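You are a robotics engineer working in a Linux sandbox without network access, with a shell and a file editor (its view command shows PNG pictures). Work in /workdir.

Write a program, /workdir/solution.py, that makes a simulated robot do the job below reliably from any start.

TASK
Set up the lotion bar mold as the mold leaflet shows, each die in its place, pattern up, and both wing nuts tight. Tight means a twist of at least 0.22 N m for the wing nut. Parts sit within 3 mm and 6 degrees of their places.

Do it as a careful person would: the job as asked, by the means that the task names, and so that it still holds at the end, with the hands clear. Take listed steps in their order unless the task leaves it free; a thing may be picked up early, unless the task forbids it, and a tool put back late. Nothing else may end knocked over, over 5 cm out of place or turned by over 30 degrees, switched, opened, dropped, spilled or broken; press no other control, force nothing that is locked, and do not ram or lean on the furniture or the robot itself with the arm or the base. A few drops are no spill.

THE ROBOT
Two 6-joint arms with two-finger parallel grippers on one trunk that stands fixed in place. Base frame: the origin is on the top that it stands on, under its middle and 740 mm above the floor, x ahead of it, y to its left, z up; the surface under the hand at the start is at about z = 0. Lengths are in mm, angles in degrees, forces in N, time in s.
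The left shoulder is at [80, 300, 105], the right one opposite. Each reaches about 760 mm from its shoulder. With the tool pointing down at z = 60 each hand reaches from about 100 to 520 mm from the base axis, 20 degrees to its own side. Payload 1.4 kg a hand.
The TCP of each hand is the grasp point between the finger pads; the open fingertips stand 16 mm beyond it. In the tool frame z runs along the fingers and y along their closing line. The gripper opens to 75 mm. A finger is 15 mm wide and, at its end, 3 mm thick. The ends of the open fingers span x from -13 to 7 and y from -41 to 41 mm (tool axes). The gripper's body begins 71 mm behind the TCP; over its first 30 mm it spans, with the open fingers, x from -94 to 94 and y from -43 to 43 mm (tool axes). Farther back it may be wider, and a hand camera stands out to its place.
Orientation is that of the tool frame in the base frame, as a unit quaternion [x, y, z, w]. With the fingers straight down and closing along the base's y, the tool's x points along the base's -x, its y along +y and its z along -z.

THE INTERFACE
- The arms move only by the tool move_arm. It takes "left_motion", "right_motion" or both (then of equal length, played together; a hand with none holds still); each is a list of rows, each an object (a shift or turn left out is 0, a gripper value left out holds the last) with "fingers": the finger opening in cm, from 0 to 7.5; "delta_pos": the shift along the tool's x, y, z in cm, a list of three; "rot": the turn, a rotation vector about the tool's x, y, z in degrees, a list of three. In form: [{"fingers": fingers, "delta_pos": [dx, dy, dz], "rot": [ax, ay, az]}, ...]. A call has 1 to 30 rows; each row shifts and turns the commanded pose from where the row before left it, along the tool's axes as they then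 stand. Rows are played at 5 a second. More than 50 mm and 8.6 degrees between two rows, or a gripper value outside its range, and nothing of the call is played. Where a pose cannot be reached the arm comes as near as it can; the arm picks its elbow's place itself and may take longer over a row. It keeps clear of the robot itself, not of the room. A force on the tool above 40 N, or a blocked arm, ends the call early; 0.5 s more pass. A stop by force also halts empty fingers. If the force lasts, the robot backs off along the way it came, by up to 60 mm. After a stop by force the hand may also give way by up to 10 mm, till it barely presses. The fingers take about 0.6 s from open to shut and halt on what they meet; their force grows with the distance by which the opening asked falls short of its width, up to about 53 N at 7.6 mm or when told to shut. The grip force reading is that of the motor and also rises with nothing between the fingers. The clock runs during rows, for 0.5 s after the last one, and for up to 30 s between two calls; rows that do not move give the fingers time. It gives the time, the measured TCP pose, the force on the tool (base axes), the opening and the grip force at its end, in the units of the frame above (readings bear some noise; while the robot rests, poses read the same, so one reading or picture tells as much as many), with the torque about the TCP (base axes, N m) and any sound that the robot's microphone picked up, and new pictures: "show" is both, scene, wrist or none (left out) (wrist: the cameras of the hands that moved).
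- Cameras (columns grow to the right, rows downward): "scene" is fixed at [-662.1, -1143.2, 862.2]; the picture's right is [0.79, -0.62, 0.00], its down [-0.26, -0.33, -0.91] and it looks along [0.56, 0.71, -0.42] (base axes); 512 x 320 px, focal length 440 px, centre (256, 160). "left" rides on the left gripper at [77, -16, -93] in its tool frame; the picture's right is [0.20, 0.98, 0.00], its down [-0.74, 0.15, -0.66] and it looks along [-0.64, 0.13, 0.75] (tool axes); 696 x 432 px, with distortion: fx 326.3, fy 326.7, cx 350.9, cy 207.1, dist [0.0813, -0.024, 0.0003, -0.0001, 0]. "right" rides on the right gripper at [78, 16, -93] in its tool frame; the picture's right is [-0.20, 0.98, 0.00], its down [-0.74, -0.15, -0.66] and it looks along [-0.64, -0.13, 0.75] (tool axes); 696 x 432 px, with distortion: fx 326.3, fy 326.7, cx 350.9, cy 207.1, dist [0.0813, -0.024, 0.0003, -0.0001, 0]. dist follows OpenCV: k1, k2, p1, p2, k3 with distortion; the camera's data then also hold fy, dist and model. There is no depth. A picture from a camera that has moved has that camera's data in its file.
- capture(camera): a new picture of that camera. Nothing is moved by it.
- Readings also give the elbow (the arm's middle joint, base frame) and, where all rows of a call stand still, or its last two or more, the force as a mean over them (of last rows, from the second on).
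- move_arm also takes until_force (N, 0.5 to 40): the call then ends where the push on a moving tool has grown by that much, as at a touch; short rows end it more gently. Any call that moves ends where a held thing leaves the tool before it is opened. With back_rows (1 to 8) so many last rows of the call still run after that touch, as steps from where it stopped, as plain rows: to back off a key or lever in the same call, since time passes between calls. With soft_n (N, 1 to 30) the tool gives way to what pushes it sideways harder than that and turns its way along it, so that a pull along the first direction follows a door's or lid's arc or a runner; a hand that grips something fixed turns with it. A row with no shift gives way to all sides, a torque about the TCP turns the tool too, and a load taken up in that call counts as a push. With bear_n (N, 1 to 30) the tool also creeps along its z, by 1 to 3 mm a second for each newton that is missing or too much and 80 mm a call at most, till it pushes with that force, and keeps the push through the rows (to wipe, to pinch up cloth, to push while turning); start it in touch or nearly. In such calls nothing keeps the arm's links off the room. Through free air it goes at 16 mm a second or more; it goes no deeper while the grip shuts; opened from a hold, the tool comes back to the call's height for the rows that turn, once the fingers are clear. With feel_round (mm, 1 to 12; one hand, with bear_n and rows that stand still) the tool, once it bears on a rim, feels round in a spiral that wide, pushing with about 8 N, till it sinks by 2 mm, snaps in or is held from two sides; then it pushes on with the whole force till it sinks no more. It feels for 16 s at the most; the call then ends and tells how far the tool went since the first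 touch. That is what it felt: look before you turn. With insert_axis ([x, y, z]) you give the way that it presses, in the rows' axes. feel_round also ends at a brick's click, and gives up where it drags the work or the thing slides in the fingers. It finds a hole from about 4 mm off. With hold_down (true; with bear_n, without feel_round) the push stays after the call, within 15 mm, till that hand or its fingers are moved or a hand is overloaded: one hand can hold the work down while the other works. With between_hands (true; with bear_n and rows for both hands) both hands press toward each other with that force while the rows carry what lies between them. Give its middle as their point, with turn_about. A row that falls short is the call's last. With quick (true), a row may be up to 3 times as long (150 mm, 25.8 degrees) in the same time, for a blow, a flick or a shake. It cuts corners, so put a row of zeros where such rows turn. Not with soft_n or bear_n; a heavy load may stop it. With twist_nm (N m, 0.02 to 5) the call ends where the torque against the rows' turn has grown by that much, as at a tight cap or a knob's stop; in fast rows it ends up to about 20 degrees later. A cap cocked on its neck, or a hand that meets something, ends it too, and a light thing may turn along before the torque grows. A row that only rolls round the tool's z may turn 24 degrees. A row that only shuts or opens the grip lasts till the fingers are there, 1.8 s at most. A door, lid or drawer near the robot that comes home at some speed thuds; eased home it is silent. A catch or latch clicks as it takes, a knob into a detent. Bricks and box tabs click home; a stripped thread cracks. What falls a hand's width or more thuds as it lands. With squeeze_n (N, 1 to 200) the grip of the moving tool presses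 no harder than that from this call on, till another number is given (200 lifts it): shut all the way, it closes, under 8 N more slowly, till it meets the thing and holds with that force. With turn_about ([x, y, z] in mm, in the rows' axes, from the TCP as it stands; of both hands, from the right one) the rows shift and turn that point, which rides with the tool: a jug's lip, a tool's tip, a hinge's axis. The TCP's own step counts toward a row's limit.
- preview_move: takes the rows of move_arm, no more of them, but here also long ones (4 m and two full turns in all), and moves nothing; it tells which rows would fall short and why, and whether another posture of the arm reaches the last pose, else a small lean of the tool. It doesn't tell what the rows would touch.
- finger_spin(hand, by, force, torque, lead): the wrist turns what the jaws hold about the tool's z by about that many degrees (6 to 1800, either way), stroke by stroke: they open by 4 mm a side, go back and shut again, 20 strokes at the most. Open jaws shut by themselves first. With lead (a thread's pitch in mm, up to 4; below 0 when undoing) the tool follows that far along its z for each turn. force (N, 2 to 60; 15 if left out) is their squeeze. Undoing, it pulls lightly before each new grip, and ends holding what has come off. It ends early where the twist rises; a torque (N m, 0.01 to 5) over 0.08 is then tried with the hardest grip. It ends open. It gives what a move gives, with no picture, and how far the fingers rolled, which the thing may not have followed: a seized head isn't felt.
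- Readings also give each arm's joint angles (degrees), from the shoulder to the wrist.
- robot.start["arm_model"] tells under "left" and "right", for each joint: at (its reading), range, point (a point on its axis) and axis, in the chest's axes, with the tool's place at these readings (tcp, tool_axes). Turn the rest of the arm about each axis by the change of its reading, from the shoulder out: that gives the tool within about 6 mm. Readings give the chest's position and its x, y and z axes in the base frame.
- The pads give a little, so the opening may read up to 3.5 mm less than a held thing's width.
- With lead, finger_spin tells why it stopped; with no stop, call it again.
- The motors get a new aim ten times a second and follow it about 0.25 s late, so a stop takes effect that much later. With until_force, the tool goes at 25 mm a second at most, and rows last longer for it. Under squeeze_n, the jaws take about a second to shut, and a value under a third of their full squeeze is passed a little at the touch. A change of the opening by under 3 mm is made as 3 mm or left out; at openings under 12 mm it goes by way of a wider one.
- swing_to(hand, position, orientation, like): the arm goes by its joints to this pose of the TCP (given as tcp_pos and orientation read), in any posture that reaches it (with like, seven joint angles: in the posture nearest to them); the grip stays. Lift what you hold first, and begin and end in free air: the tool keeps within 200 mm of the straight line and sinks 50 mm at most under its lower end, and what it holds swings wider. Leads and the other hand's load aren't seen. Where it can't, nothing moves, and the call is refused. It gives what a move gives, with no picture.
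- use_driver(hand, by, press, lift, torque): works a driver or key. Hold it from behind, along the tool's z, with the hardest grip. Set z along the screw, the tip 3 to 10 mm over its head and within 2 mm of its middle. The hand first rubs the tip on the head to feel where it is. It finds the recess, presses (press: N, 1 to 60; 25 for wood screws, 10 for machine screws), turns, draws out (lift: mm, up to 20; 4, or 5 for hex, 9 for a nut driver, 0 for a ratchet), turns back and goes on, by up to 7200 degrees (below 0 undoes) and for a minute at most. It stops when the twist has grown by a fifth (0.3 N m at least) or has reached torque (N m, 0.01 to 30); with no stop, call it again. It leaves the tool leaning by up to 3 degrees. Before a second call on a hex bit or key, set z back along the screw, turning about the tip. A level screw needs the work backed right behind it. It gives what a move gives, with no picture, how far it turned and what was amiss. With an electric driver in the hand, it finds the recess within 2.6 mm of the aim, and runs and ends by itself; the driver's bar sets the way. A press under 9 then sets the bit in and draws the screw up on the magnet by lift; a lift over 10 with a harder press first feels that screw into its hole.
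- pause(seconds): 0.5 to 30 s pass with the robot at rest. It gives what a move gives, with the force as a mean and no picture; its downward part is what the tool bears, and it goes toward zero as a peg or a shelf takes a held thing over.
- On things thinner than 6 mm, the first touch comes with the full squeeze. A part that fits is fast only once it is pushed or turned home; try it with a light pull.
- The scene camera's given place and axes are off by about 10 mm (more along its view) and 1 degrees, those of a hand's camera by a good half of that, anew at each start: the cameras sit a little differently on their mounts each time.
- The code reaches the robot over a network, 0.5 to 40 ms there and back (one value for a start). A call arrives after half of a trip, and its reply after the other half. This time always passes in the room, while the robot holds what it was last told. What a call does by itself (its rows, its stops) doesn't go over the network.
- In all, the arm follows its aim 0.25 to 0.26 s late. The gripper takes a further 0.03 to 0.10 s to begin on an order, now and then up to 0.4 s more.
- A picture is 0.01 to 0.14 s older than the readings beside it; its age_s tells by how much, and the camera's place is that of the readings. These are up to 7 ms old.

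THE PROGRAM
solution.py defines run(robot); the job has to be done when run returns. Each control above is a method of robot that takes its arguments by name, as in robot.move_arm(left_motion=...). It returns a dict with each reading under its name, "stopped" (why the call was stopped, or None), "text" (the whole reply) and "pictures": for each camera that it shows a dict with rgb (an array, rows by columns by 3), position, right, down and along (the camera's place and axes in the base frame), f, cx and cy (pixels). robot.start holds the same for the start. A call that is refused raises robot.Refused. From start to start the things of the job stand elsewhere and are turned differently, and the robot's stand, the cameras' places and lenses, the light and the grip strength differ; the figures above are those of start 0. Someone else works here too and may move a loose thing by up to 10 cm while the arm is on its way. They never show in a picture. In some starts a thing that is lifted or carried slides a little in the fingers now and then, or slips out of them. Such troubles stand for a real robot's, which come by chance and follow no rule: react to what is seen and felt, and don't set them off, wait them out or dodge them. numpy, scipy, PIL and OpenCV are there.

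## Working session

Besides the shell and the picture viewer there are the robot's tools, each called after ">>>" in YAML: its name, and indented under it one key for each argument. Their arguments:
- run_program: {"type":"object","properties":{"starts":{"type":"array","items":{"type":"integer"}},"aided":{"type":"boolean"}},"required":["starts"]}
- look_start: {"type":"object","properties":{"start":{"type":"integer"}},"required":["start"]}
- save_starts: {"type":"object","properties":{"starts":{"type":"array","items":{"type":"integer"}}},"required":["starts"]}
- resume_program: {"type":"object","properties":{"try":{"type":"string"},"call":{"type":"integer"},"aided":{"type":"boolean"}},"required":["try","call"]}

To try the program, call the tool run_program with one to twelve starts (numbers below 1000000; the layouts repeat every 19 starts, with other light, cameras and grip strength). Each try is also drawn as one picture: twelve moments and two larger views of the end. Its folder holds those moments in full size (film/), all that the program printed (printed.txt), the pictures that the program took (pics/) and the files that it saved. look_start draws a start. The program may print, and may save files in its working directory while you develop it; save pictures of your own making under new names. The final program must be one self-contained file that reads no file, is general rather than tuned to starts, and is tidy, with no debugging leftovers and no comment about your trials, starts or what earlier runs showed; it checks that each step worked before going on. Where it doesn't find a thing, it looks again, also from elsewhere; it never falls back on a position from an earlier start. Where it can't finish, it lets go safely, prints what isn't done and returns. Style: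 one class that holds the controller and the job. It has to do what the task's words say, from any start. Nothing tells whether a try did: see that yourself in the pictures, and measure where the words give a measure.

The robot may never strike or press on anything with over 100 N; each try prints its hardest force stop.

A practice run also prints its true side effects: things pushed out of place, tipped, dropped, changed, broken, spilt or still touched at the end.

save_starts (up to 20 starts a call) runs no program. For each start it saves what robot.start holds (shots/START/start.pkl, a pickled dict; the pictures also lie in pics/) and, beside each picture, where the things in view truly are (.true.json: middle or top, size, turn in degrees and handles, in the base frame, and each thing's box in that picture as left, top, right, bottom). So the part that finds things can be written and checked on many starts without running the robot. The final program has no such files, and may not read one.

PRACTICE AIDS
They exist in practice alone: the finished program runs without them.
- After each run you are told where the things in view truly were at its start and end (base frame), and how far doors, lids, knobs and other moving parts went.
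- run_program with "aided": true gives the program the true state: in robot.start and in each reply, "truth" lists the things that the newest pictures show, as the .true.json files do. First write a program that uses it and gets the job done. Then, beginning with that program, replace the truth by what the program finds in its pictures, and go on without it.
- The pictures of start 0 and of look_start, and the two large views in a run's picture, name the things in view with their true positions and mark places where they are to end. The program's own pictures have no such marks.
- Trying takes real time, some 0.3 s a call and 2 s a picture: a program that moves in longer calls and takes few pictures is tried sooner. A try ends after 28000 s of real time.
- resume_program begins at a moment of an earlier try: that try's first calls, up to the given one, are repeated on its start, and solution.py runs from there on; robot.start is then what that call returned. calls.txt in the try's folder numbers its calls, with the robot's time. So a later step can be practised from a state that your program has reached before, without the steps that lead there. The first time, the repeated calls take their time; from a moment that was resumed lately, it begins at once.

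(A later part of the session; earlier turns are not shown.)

View /workdir/g.png

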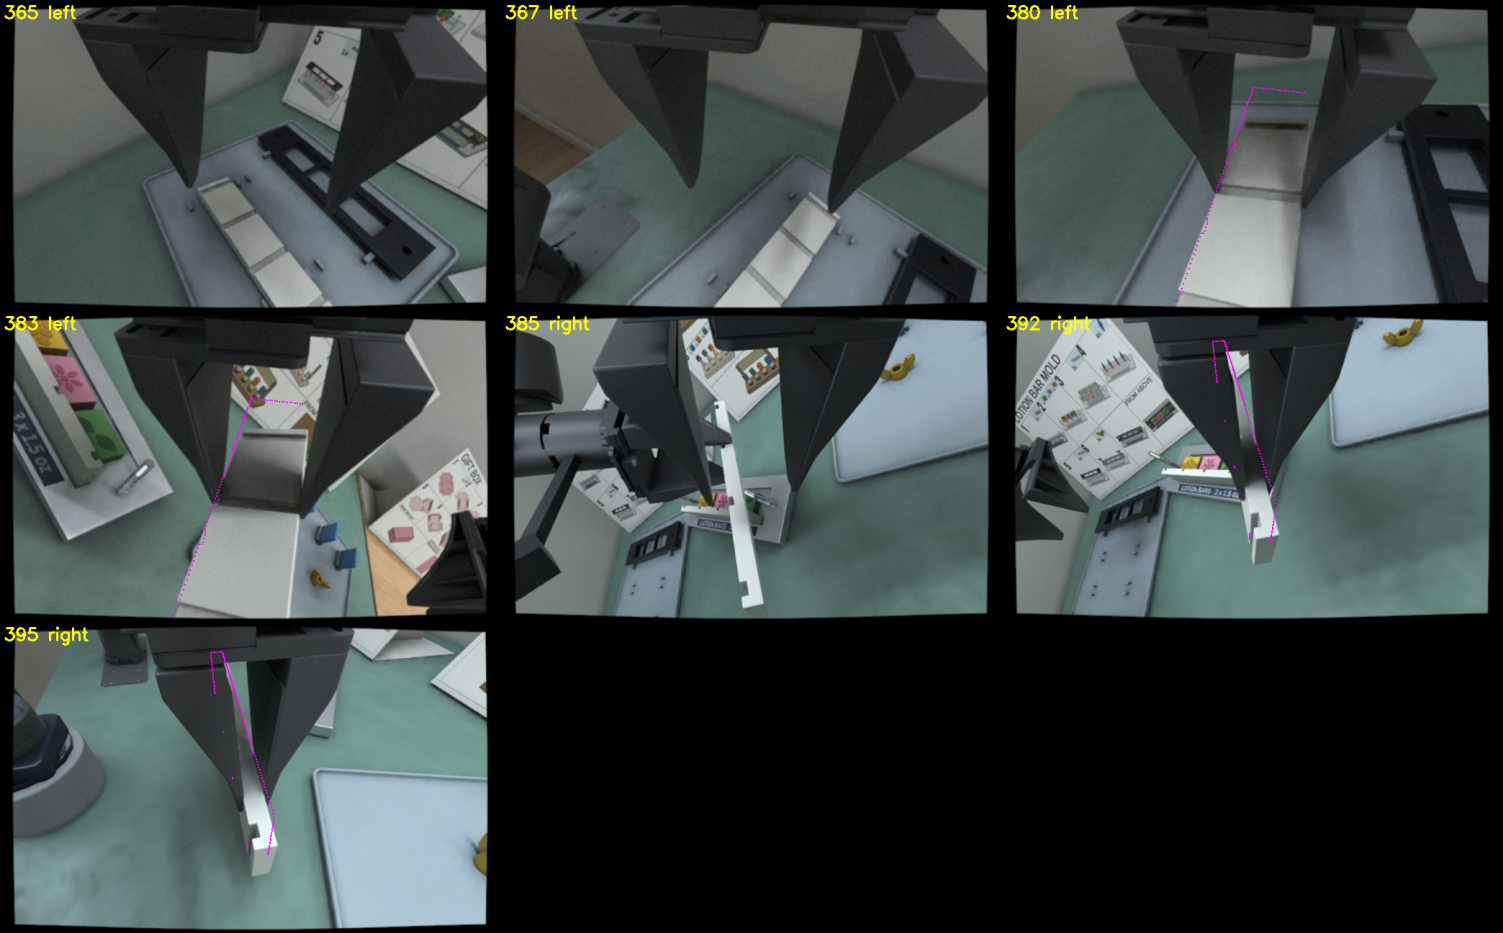

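```bash
cd /workdir && wc -l src/*.py && cat src/e_job.py
```

```text
   171 src/a_geo.py
   140 src/b_cam.py
   397 src/c_fit.py
   371 src/d_ctl.py
   644 src/e_job.py
   116 src/f_nut.py
    66 src/g_run.py
     4 src/z_end.py
  1909 total

    # ------------------------------------------------------------ the plate

    def built(self):
        """The things on the plate, as (model, pose)."""
        return [(STUDS, self.plate)] + [(model, self.plate @ seat) for model, seat in self.placed]

    def in_hand(self, hand, view):
        """What the hand holds, as a list of (model, pose) at the time of the view."""
        if not self.held[hand]:
            return []
        model, grip = self.held[hand]
        return [(model, view.camera @ inv(self.mount[hand]) @ grip)]

    def follow_plate(self, view):
        """Fits the plate near where it was, or else the frame that hides it. Tells whether it is there."""
        held = self.in_hand(LEFT, view)
        marks = [(without(view, self.built() + held), PLATE, np.eye(4), 0)]
        for seat in [seat for model, seat in self.placed if model is FRAME]:
            above = [thing for thing in self.built() if thing[0] in (STUDS, NUT)]
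            marks.append((without(view, above + held), FRAME_OUTLINE, seat, 0.45))
        searches = (5, [8, 4]), (15, [32, 24, 16, 8, 4])
        for (slack, reaches), (shown, model, seat, colourless) in product(searches, marks):
            fitted = fit(shown, model, level(self.plate, PLATE_TOP) @ seat, [slack, slack, 0.7, 0.3, 0.3, 3],
                         reaches + [3, 2, 2], colourless=colourless)
            say('   plate', round(fitted.quality, 2), round(fitted.across, 2), round(fitted.seen, 2), log_pose(inv(self.plate @ seat) @ fitted.pose), model.name)
            if fitted.quality > 0.75 and fitted.across > 0.6 and fitted.seen > 0.04:
                self.plate = fitted.pose @ inv(seat)
                return True
        return False

    def find_plate(self):
        """Looks at the whole plate from above, wherever it has got to."""
        last = self.plate
        azimuth, radius = bearing(LEFT, last)
        for turn, shift in [(0, -20), (0, -60), (15, -20), (-15, -20), (0, 30), (0, -110)]:
            self.visit(LEFT, azimuth + turn, max(radius + shift, 160), 150, 4)
            view = self.look(LEFT)
            bare = without(view, self.in_hand(LEFT, view))
            guesses = [turned_like(settle_fit(bare, PLATE_OUTLINE, guess, LYING).pose, last)
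                       for _, guess in detect(bare, PLATE, PLATE_TOP, last[:2, 3] - 130, last[:2, 3] + 130)]
            for self.plate in guesses + [last]:
                if self.follow_plate(view):
                    return
        raise RuntimeError('the plate is not to be found')

    def awkwardness(self, plate):
        """How far the plate is from lying across the left arm, in its easy reach and out of the right arm's way."""
        azimuth, radius = bearing(LEFT, plate)
        return (max(0, abs(wrap(yaw_of(plate) - azimuth - 90, 180)) - 6) + max(0, radius - 315, 250 - radius) / 2.5
                + 2 * max(0, -38 - azimuth) + max(0, 55 - self.off_plate(plate, [HANDOVER])) / 3)

    @staticmethod
    def off_plate(plate, points):
        """How far the nearest of the points is from the plate's outline."""
        return norm(np.maximum(abs(apply(inv(plate), points)) - PLATE.corners.max(0), 0)[:, :2], axis=1).min()

    def plan_drag(self):
        """The best straight drag by one stud, as tool poses. The plate trails like a cart on a pole."""
        height = max([0] + [seat[2, 3] + model.height for model, seat in self.placed]) + 20
        plans = []
        for side, heading in product((0, 180), range(-110, 111, 10)):
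            stud = level(self.plate, PLATE_TOP) @ pose(yaw=side) @ pose(STUD_X)
            step, path = (stud @ pose(yaw=heading))[:2, 0] * 10, [stud]
            for count in range(1, 21):
                swerve = np.degrees((path[-1][:2, 1] @ step) / POLE)
                path.append(pose(*step) @ path[-1] @ pose(yaw=swerve))
                plate = path[-1] @ pose(-STUD_X)
                if self.room_at(apply(plate, PLATE_OUTLINE.points[::4])).min() < min(3 * count, 12):
                    break
                crowding = max(0, 100 - self.off_plate(plate, [HANDOVER])) / 5
                plans.append((self.awkwardness(plate) + crowding + 0.1 * count, path[:]))
        for _, path in sorted(plans, key=lambda plan: plan[0]):
            ways = [[T @ pose(0, 0, height, roll) @ DOWN for T in path] for roll in range(0, 360, 30)]
            ways = [poses for poses in ways if all(self.off_foot(LEFT, T) for T in poses)]
            poses = min(ways, key=lambda way: abs(self.joints_for(LEFT, way[len(way) // 2])[5]), default=None)
            if poses and all(self.reaches(LEFT, T, 6) for T in (poses[0], poses[-1], poses[len(poses) // 2])):
                return poses
        raise RuntimeError('there is no room to move the plate')

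    def set_plate(self):
        """Drags the plate by its studs till the left arm can do every step on it."""
        for drags in range(8):
            if self.awkwardness(self.plate) < (20 if self.placed else max(9, 3 * drags)):
                return
            poses, before = self.plan_drag(), self.plate
            self.travel(LEFT, self.leaned(LEFT, pose(z=PLATE_TOP + STUD_HEIGHT + 25 - poses[0][2, 3]) @ poses[0]), 50)
            unmoved = self.follow_plate(self.look(LEFT)) and apart(self.plate, before) < 8
            if unmoved and self.straight(LEFT, poses[0], step=15):
                self.set_fingers(LEFT, 0)
                if self.gap(LEFT) > 3:
                    for _ in range(2 * self.straight(LEFT, *poses[1:], step=8)):
                        lag = poses[-1][:3, 3] - self.tool(LEFT)[:3, 3]
                        self.straight(LEFT, pose(*0.6 * lag) @ self.aimed(LEFT), step=5)
                    state(self, LEFT, poses[-1], 'dragged')
                    self.plate = level(self.tool(LEFT) @ inv(poses[0]) @ before, PLATE_TOP)
                    self.relax(LEFT)
                self.set_fingers(LEFT, 50)
            say('planned', self.plate[:3, 3], yaw_of(self.plate), self.awkwardness(self.plate))
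            self.find_plate()
            say('found', self.plate[:3, 3], yaw_of(self.plate), self.awkwardness(self.plate))
        raise RuntimeError('the plate cannot be brought within reach')

    # ------------------------------------------------------------ fetching parts

    @staticmethod
    def rest_height(view, model, T):
        """The height of what a loose part stands on: the table, or else its tray."""
        ring = np.array([(x, y, 0) for x, y in product(np.linspace(-1, 1, 9), repeat=2) if 1 in (abs(x), abs(y))])
        pixels = project(view, apply(inv(view.camera) @ level(T, 0), ring * (abs(model.corners).max(0) + 8)))
        if sample(membership(view, 'table') * view.clear, pixels).sum() > 0.45 * sample(view.clear, pixels).sum():
            return 0.0
        return min(0.0, RAIL_TOP, key=lambda z: abs(z - T[2, 3])) if model is FRAME else TRAY_TOP

    def spot(self, view, model, region=WORKSPACE):
        """The poses of the loose parts of this kind that stand upright in the view."""
        view = without(view, self.built() + [(PLATE, self.plate)])
        poses = []
        for rough in self.candidates(view, model, RAIL_TOP if model is FRAME else TRAY_TOP / 2, region):
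            guess = level(rough.pose, self.rest_height(view, model, rough.pose))
            fitted = fit(view, model, guess, [8, 8, 1, 0.5, 0.5, 5], [4, 3, 2], start=rough.pose)
            say('   spot', model.name, round(fitted.quality, 2), round(fitted.seen, 2), rough.pose[:3, 3], fitted.pose[:3, 3], round(yaw_of(fitted.pose), 1))
            if fitted.quality > 0.68 and not (model.kind == 'die' and shows_pocket(view, fitted.pose)):
                poses.append(level(fitted.pose, guess[2, 3]))
        return poses

    def search(self, model):
        """Looks for a loose part from lookout after lookout, the last good one first. None if it only lies astray."""
        for turn in 0, 15, -15:
            strays = []
            for hand in (LEFT, RIGHT) if model in (WALL, FRAME) else (RIGHT, LEFT):
                self.park(OTHER[hand])
                for lookout in self.lookouts[hand]:
                    self.visit(hand, lookout[0] + turn, *lookout[1:], fingers=OPEN)
                    view = self.look(hand)
                    poses = self.spot(view, model)
                    if poses:
                        self.lookouts[hand].sort(key=lambda other: other != lookout)
                        return min(poses, key=lambda T: bearing(hand, T)[1])
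                    if model.kind in RESTS and not strays:
                        strays = blobs_on_table(self.sift(view, model)[0], model)
            if strays:
                self.lost = strays[0]
                return None
        raise RuntimeError(f'no {model.name} is to be found')

    def is_clear(self, T, gap, margin=4, others=()):
        """Whether a gripper at this pose keeps off the robot's post, the mold and other things."""
        points = apply(T, gripper_points(gap))
        for model, place in self.built() + [(PLATE, self.plate), *others]:
            local = apply(inv(place), points)
            for solid in model.solids:
                low = solid.corners.min(0) - [margin, margin, 99]
                high = solid.corners.max(0) + [margin, margin, margin / 4]
                if ((local > low) & (local < high)).all(1).any():
                    return False
        return norm(points[:, :2], axis=1).min() > POST_RADIUS

    def plan_grip(self, hand, model, T, seat=None):
        """The tool's pose in the part's frame for taking it at T, and for the seat if one is given."""
        height, turn, shift, _, opening = GRIPS[model.kind]
        steepest = 30 if seat is None or model is FRAME else 0 if model is WALL else 12
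        for pitch in sorted(range(-steepest, steepest + 1, 6), key=abs):
            options = []
            for flip in (0, 180):
                grip = pose(0, 0, height, turn + flip) @ DOWN @ pose(shift) @ tilt(y=pitch)
                margin = min(self.margin(hand, pose(z=z) @ T @ grip) for z in (0, 25))
                if seat is not None:
                    margin = min(margin, max(self.margin(hand, way @ grip) for way in self.ways(model, seat)))
                options.append((margin, grip))
            for margin, grip in sorted(options, key=lambda option: -option[0]):
                if margin > 4 and self.is_clear(T @ grip, opening):
                    return grip
        return None

    def ways(self, model, seat, lift=0):
        """The poses that a part may have at its seat, `lift` above it."""
        return [self.plate @ seat @ pose(z=lift, yaw=turn) for turn in range(0, 360, model.period)]

    def refit_held(self, hand, view, fresh=False):
        """Fits the held part in the tool frame. Tells whether it is there.

        In a fresh grip it may be off to any side; later it can only slide down or pivot between the pads.
        """
        model, grip = self.held[hand]
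        pads = view.camera @ inv(self.mount[hand]) @ PADS
        spread = [1.5, 0.4, 0.8, 0.5, 1, 0.7] if fresh else [0.3, 0.3, 1.5, 0.4, 1.5, 0.5]

        def slid(x, z, pitch):
            guess = pads @ exp_pose([x, 0, z, 0, pitch, 0]) @ inv(PADS) @ grip
            return fit(view, model if fresh else whole(model), guess, spread, [4, 3, 2, 2], colourless=0.45,
                       axes=inv(grip) @ PADS, around=self.built())

        best = still = slid(0, 0, 0)
        if still.usable < 15:
            return False
        if still.across < 0.6 or still.quality < 0.7:
            shifts = ((0, -2.5, 2.5, -5, 5), [0]) if fresh else ([0], (0, 2.5, -2.5, 5, 8))
            for slide in sorted(product(*shifts, (0, -4, 4)), key=norm)[1:]:
                other = slid(*slide)
                if other.hits >= still.hits and other.quality + other.across > best.quality + best.across + 0.08:
                    best = other
                if best.quality > 0.92 and best.across > 0.85:
                    break
            say('   held sought')
        say('   held', 'fresh' * fresh, round(best.quality, 2), round(best.across, 2), log_pose(inv(pads) @ best.pose @ inv(grip) @ PADS), self.gap(hand))
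        if best.quality > 0.6:
            self.held[hand] = model, PADS @ inv(pads) @ best.pose
        return best.quality > 0.6

    def pick(self, hand, model, T, seat=None):
        """Takes the part that was seen at T. Tells whether the hand now holds it."""
        width, opening = GRIPS[model.kind][3:]
        self.park(OTHER[hand])
        for _ in range(4):
            grip = self.plan_grip(hand, model, T, seat)
            if grip is None:
                return False
            above = self.leaned(hand, pose(z=model.height + 35 - grip[2, 3]) @ T @ grip)
            self.travel(hand, above, OPEN)
            poses = self.spot(self.look(hand), model, (T[:2, 3] - 120, T[:2, 3] + 120))
            if not poses:
                return False
            seen = min(poses, key=lambda other: apart(other, T))
            if model.period == 180:
                seen = turned_like(seen, T)
            moved, T = apart(seen, T) > 8 or abs(wrap(yaw_of(seen) - yaw_of(T))) > 6, seen
            if not moved:
                break
        else:
            return False
        self.straight(hand, pose(z=model.height + 21 - grip[2, 3]) @ T @ grip, step=10, fingers=opening)
        self.straight(hand, T @ grip, step=10)
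        self.settle(hand, T @ grip, 0.7)
        state(self, hand, T @ grip, 'at part')
        self.set_fingers(hand, 0)
        state(self, hand, T @ grip, 'gripped')
        if abs(self.gap(hand) - width) < 3:
            self.held[hand] = model, inv(grip)
            self.refit_held(hand, self.look(hand), fresh=True)
            self.straight(hand, pose(z=22) @ T @ grip, step=8)
            if self.refit_held(hand, self.look(hand)):
                return True
            self.straight(hand, T @ grip, step=8)
        self.release(hand, opening)
        return False

    def release(self, hand, opening):
        """Opens the fingers and draws them off what they held."""
        self.held[hand] = None
        self.set_fingers(hand, opening)
        self.straight(hand, self.aimed(hand) @ pose(z=-26), step=10)

    def free_spot(self, hand, model, grip, rest, handy):
        """A `handy` pose on bare table, lying as `rest` does, at which a hand can set a part down, or None."""
        spine = [[x, 0, 0] for x in np.linspace(-1, 1, 7) * max(model.radius - 35, 0)]
        options = []
        places = product(range(120, 440, 15), range(-100, 121 if hand == RIGHT else 500, 15))
        for (x, y), turn in product(places, (0, 20, -20, 40, -40, 70, -70, 100, -100)):
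            T = pose(x, y, 0, bearing(hand, pose(x, y))[0] + turn - yaw_of(rest @ grip @ DOWN)) @ rest
            points = apply(T, spine)
< truncated lines 272-395 >
...           and self.is_clear(target, self.opening_for(model, width) - 2, 1.5, others)):
                    cost = max(abs(pitch), abs(lean - early)) + 60 * abs(across[2]) + 2 * (depth - deepest + tall)
                    options.append((turns, cost, inv(T) @ target, width, lie))
                    break
        return [(turns, *rest) for turns, _, *rest in sorted(options, key=lambda option: option[:2])]

    @staticmethod
    def opening_for(model, width):
        """How far the fingers open around a fallen part. The larger it is, the less surely its pose is known."""
        return min(width + 10 + model.radius / 7, OPEN)

    def grab(self, hand, model, T, grip, width):
        """Takes a part that lies anyhow, with the fingertips down on what it lies on. Tells whether it is held."""
        target, opening = T @ grip, self.opening_for(model, width)
        self.travel(hand, self.leaned(hand, pose(z=45) @ target), opening)
        self.lower(hand, target, 2)
        self.set_fingers(hand, 0)
        if self.gap(hand) > width + 3.5:  # a finger may have caught the rim of a tray
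            self.set_fingers(hand, opening)
            self.straight(hand, pose(z=7) @ self.aimed(hand))
            self.set_fingers(hand, 0)
        state(self, hand, target, 'grabbed')
        if abs(self.gap(hand) - width) > 3.5:
            self.release(hand, opening)
            return False
        self.held[hand] = model, inv(pose(z=max(target[2, 3] - self.tool(hand)[2, 3], 0)) @ self.tool(hand)) @ T
        self.straight(hand, pose(z=45) @ self.aimed(hand), step=6)
        self.refit_held(hand, self.look(hand), fresh=True)
        return True

    def pass_wall(self):
        """Holds out a wall that lay on its side, for the right hand to take it by its top. Tells whether it has."""
        self.travel(LEFT, GIVING)
        self.refit_held(LEFT, self.look(LEFT))
        wall, grip = top_up(self.tool(LEFT) @ self.held[LEFT][1]), pose(z=42) @ DOWN @ pose(68)
        self.travel(RIGHT, turned_like(wall, pose()) @ grip @ pose(z=-45), 45)
        fitted = fit(self.look(RIGHT), whole(WALL), wall, [6, 6, 6, 2, 2, 2], [32, 24, 16, 8, 4, 3, 2], colourless=0.3)
        say('  pass', round(fitted.quality, 2), log_pose(inv(wall) @ fitted.pose))
        wall = fitted.pose if fitted.quality > 0.5 else wall
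        target = turned_like(wall, pose()) @ grip
        if self.straight(RIGHT, target, step=8):
            self.settle(RIGHT, target, 1)
            self.set_fingers(RIGHT, 0)
        state(self, RIGHT, target, 'taken')
        if abs(self.gap(RIGHT) - GRIPS['wall'].width) > 3:
            self.release(RIGHT, 45)
            self.park(RIGHT)
            return False
        self.held[RIGHT] = WALL, inv(target) @ wall
        self.release(LEFT, OPEN)
        self.park(LEFT)
        self.refit_held(RIGHT, self.look(RIGHT), fresh=True)
        return True

    def turn_over(self, hands, model, T, others=()):
        """Moves a stray part to bare table, turned a step nearer to upright if that can be done. Tells where it is."""
        ways = ((hand, *way) for hand in hands if model.kind in RESTS
                for way in self.tumbles(hand, model, T, others)[:8])
        for hand, turns, grip, width, lie in ways:
            handy = partial(self.is_nearer, model, turns)
            if self.free_spot(hand, model, grip, lie, handy) is not None:
                self.park(OTHER[hand])
                say('  tumble', turns, (T @ grip)[2, :3], (lie @ grip)[2, :3], lie[2, :3], width)
                if not self.grab(hand, model, T, grip, width):
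                    return T
                if model is WALL and turns and hand == LEFT and self.pass_wall():
                    return self.set_down(RIGHT, handy=partial(self.is_nearer, model, 0))
                return self.set_down(hand, lie, handy, grip)
        raise RuntimeError(f'the {model.name} lies where no hand can grip it')

    def recover(self, model):
        """Looks where a part was lost and stands it up again. Gives its pose, or None if it is not there."""
        for _ in range(10):
            place, self.lost = self.lost, None
            hand = LEFT if bearing(LEFT, place)[1] < max(410, bearing(RIGHT, place)[1]) else RIGHT
            self.park(OTHER[hand])
            for roll in 0, 70, -70:
                view, loose = self.sift(self.view_from_above(hand, place, 170, roll), model)
                fallen = blobs_on_table(view, model) if model.kind in RESTS else []
                seen = [(T, True) for other, T in loose if other is model] + [(T, False) for T in fallen]
                T, upright = min(seen, key=lambda thing: apart(thing[0], place), default=(None, True))
                if T is not None and apart(T, place) < 160:
                    break
            if upright:
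                return T
            if apart(T, place) > 80:
                self.lost = T
                continue
            T, others = self.examine(hand, model, T)
            if T is None:
                return None
            say('STRAY', self.robot.n, hand, apply(T, model.middle), T[2, :3], [t for t in truths(self, model.kind.replace("wall", "side wall")) if t[2]])
            self.lost = self.turn_over((hand, OTHER[hand]), model, T, others)
        raise RuntimeError(f'the {model.name} cannot be stood up again')

    def is_nearer(self, model, turns, T):
        """Whether the left hand can go on with a part that is laid down at T."""
        if not turns:
            return self.plan_grip(LEFT, model, level(T, 0)) is not None
        up = T[:3, :3] @ self.rest_of(model, T)[0]
        fallen = pose(*T[:3, 3]) @ exp_pose([0, 0, 0, *np.degrees(np.cross(up, Z))]) @ pose(*-T[:3, 3]) @ T
        fallen[2, 3] -= apply(fallen, model.corners)[:, 2].min()
        return any(option[0] < turns or model is WALL for option in self.tumbles(LEFT, model, fallen))

    # ------------------------------------------------------------ fitting parts

    def measure(self, seat, trim=np.eye(4)):
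        """Where the held part is from its seat, in the plate's axes, and whether the camera showed the plate."""
        view = self.look(LEFT)
        self.refit_held(LEFT, view)
        sure = self.follow_plate(view)
        held = self.in_hand(LEFT, view)[0][1] @ trim
        return log_pose(inv(self.plate @ pose(*seat[:3, 3])) @ held @ pose(yaw=-yaw_of(seat))), sure

    def corrected(self, aim, change):
        """An aim that moves the held part by `change` more, in the plate's axes and about its own origin."""
        origin = pose(*(aim @ self.held[LEFT][1])[:3, 3], yaw_of(self.plate))
        return origin @ exp_pose(change) @ inv(origin) @ aim

    def line_up(self, seat, hover):
        """Brings the held part to `hover` from its seat. Gives the seat, turned as the part is."""
        for attempt in range(3):
            if attempt:
                self.find_plate()
            model, grip = self.held[LEFT]
            way = max(self.ways(model, seat), key=lambda T: self.margin(LEFT, T @ inv(grip)))
            if not self.reaches(LEFT, way @ inv(grip), 0):
                break
            seat = inv(self.plate) @ way
            self.travel(LEFT, self.leaned(LEFT, self.plate @ pose(*hover) @ pose(z=18) @ seat @ inv(grip)))
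            for _ in range(2):
                miss, sure = self.measure(seat)
                say('  miss', miss, sure)
                if not sure:
                    break
                self.straight(LEFT, self.corrected(self.aimed(LEFT), [*hover, 0, 0, 0] - miss), step=6)
            else:
                return seat
        raise RuntimeError(f'the {model.name} cannot be brought over its place')

    def touch_rim(self, seat, rim):
        """Rests the held part on the rim beside its seat. That tells its distance better than the camera does.

        Gives the step from the part's pose as it is seen to its true one.
        """
        model, hover, free = self.held[LEFT][0], self.aimed(LEFT), self.lag(LEFT)
        self.straight(LEFT, pose(z=-9) @ hover, step=3)
        view = self.look(LEFT)
        self.refit_held(LEFT, view)
        sure = self.follow_plate(view) and self.lag(LEFT) > free + 2.4
        seen = self.in_hand(LEFT, view)[0][1]
        resting = self.plate @ level(inv(self.plate) @ seen, seat[2, 3] + rim)
        fitted = fit(view, whole(model), resting, [3, 0.5, 0.02, 0.5, 12 / model.radius, 0.5], [6, 4, 3, 2],
                     colourless=0.45, around=[(other, pose(z=-3) @ T) for other, T in self.built()])
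        trim = inv(seen) @ fitted.pose
        say('  trim', log_pose(trim), self.reply['left_contact_force'][2], round(self.lag(LEFT) - free, 1), sure, fitted.quality)
        self.straight(LEFT, pose(z=4) @ hover, pose(z=1) @ hover, step=6)
        return trim if sure and fitted.quality > 0.6 and norm(trim[:3, 3]) < 5.5 else np.eye(4)

    def tap_in(self, seat, goal, trim):
        """Taps the held part on a ledge, aiming at a goal that lies below it, till it passes. Gives its miss."""
        model = self.held[LEFT][0]
        aim = self.corrected(self.aimed(LEFT), goal - self.measure(seat, trim)[0])
        depth = (aim @ self.held[LEFT][1])[2, 3]
        underside = apply(pose(yaw=yaw_of(seat)), model.corners * [1, 1, 0])
        wanted = apply(exp_pose(goal), underside)[:, 2]
        leading = underside[wanted < wanted.min() + 1]
        for dx, dy in TAPS:
            rocking = [self.corrected(aim, [0, 0, 0, *lean, 0]) for lean in ROCKING if model is FRAME]
            self.straight(LEFT, pose(z=9) @ aim, aim, *rocking, step=3)
            miss = self.measure(seat, trim)[0]
            left = apply(exp_pose(miss), leading)[:, 2].max() - wanted.min()
            say('  tap', np.array([dx, dy]), miss - goal, round(left, 1), self.reply['left_contact_force'][2])
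            if left < TAP_DEPTH - 2:
                return miss
            self.straight(LEFT, pose(z=9) @ aim)
            aim = self.corrected(aim, (goal + [dx, dy, 0, 0, 0, 0] - miss) * [0.8, 0.8, 0, 0.6, 0.6, 0.8])
            aim[2, 3] += depth - (aim @ self.held[LEFT][1])[2, 3]
        raise RuntimeError(f'the {model.name} does not go into its place')

    def insert(self, model, seat, ledges, aside):
        """Takes the held part past the ledges over its seat, pushes it home and lets go. Gives its seat and grip."""
        seat = self.line_up(seat, (*aside, ledges[0] + 3))
        free = self.lag(LEFT)
        trim = self.touch_rim(seat, ledges[0]) if any(aside) else np.eye(4)
        # A wall goes in with the end under the camera first, and is slid against the end of its groove.
        near = np.sign(self.tool(LEFT)[:3, 0] @ self.plate[:3, 0])
        slant = np.array([-4 * near, 0, 4.9, 0, 3 * near, 0]) * (model is WALL)
        for ledge in ledges:
            miss = self.tap_in(seat, slant + [0, 0, ledge - TAP_DEPTH, 0, 0, 0], trim)
        if model is WALL:
            slid = self.corrected(self.aimed(LEFT), [3.5 * near - miss[0], 0, 0, 0, 0, 0])
            self.straight(LEFT, slid, self.corrected(slid, -slant * [0, 0, 1, 0, 1, 0]), step=1.5)
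            miss = self.measure(seat, trim)[0]
            say('  slid', miss, self.reply['left_contact_force'])
        for push in (miss[2] + 3, 6, 9):
            self.straight(LEFT, pose(z=self.lag(LEFT) - free - push) @ self.aimed(LEFT), step=5)
            miss = self.measure(seat, trim)[0]
            say('  home', miss, self.reply['left_contact_force'], round(self.lag(LEFT) - free, 1))
            if miss[2] < 1.5:
                break
        if miss[2] > min(ledges[-1] / 2, 5):
            raise RuntimeError(f'the {model.name} sticks on its way in')
        self.ease_off(LEFT, free)
        grip = inv(self.held[LEFT][1])
        self.release(LEFT, GRIPS[model.kind].width + 8)
        return seat, grip

    def leans(self, view, seat):
        """Whether a wall leans outward in its groove. The dies keep it from leaning inward."""
        def look_at(angle):
            fitted = fit(view, top_face(WALL), wall @ tilt(x=angle), [1, 1, 1, 2, 0.3, 0.5], [6, 4, 3, 2])
            tipped = fitted.quality > 0.65 and apply(inv(wall) @ fitted.pose, [0, 0, WALL.height])[1] < -4
            return fitted.quality + 0.3 * slot_contrast(view, fitted.pose) - 0.2 * tipped, tipped

        wall = self.plate @ seat
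        return max(map(look_at, (0, 6, 11)))[1]

    def stand_wall_up(self, seat):
        """Nudges a leaning wall upright with the shut fingers."""
        pushes = [[self.plate @ seat @ pose(0, -y, WALL.height + 8, turn) @ DOWN for y in (23, 8)] for turn in (0, 180)]
        start, end = max(pushes, key=lambda push: self.margin(LEFT, push[0]))
        self.travel(LEFT, pose(z=15) @ start, 0)
        self.settle(LEFT, pose(z=15) @ start, 0.7)
        there = pose(z=-15) @ self.aimed(LEFT)
        self.straight(LEFT, there, end @ inv(start) @ there, there, step=3)

    def is_seated(self, model, seat):
        """Looks whether the part that was just let go of sits in its place, and sets right any wall that leans."""
        station, things = self.aimed(LEFT), self.placed + [(model, seat)]
        walls = [place for other, place in things if other is WALL and model in (WALL, DIVIDER)]
        self.set_fingers(LEFT, OPEN)
        for nudges_left in range(3, -1, -1):
            view = self.look(LEFT)
            self.follow_plate(without(view, [(model, self.plate @ seat)]))
            leaning = [wall for wall in walls if self.leans(view, wall)]
            if not leaning or not nudges_left:
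                break
            say('LEANING', self.robot.n)
            self.stand_wall_up(leaning[0])
            self.travel(LEFT, station, OPEN)
        fitted = fit(view, top_face(model), self.plate @ seat, [1, 1, 3, 0.7, 0.7, 1], [12, 8, 4, 3, 2, 2])
        miss = log_pose(inv(self.plate @ seat) @ fitted.pose)
        say('  seated', round(fitted.quality, 2), round(fitted.seen, 2), miss)
        return not leaning and fitted.quality > 0.5 and self.is_home(model, miss)

    @staticmethod
    def is_home(model, miss):
        """Whether a part with this miss from its seat is down in it."""
        return norm(miss[:2]) < 2.8 and apply(exp_pose(miss), model.corners * [1, 1, 0])[:, 2].max() < 3.6

    @staticmethod
    def steps(colours):
        """The parts in the leaflet's order: model, seat, heights of the ledges over it, and where the rim is felt."""
        return ([(DIES[colour], pose(x), [BOSS_HEIGHT], (0, 3)) for colour, x in zip(colours, BOSS_X)]
                + [(WALL, pose(0, side * GROOVE_Y, -GROOVE_DEPTH, 90 + 90 * side), [GROOVE_DEPTH], (0, 3 * side))
                   for side in (-1, 1)]
                + [(DIVIDER, pose(x, yaw=90), [DIVIDER.height], (-6 * np.sign(x), 0)) for x in SLOT_X]
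                + [(FRAME, pose(z=DIVIDER.height), [STUD_HEIGHT - DIVIDER.height, FRAME.height], (0, 0))]
                + [(NUT, pose(x, 0, THREAD_TOP, 90), [STUD_HEIGHT - THREAD_TOP], (0, 0)) for x in (-STUD_X, STUD_X)])
```

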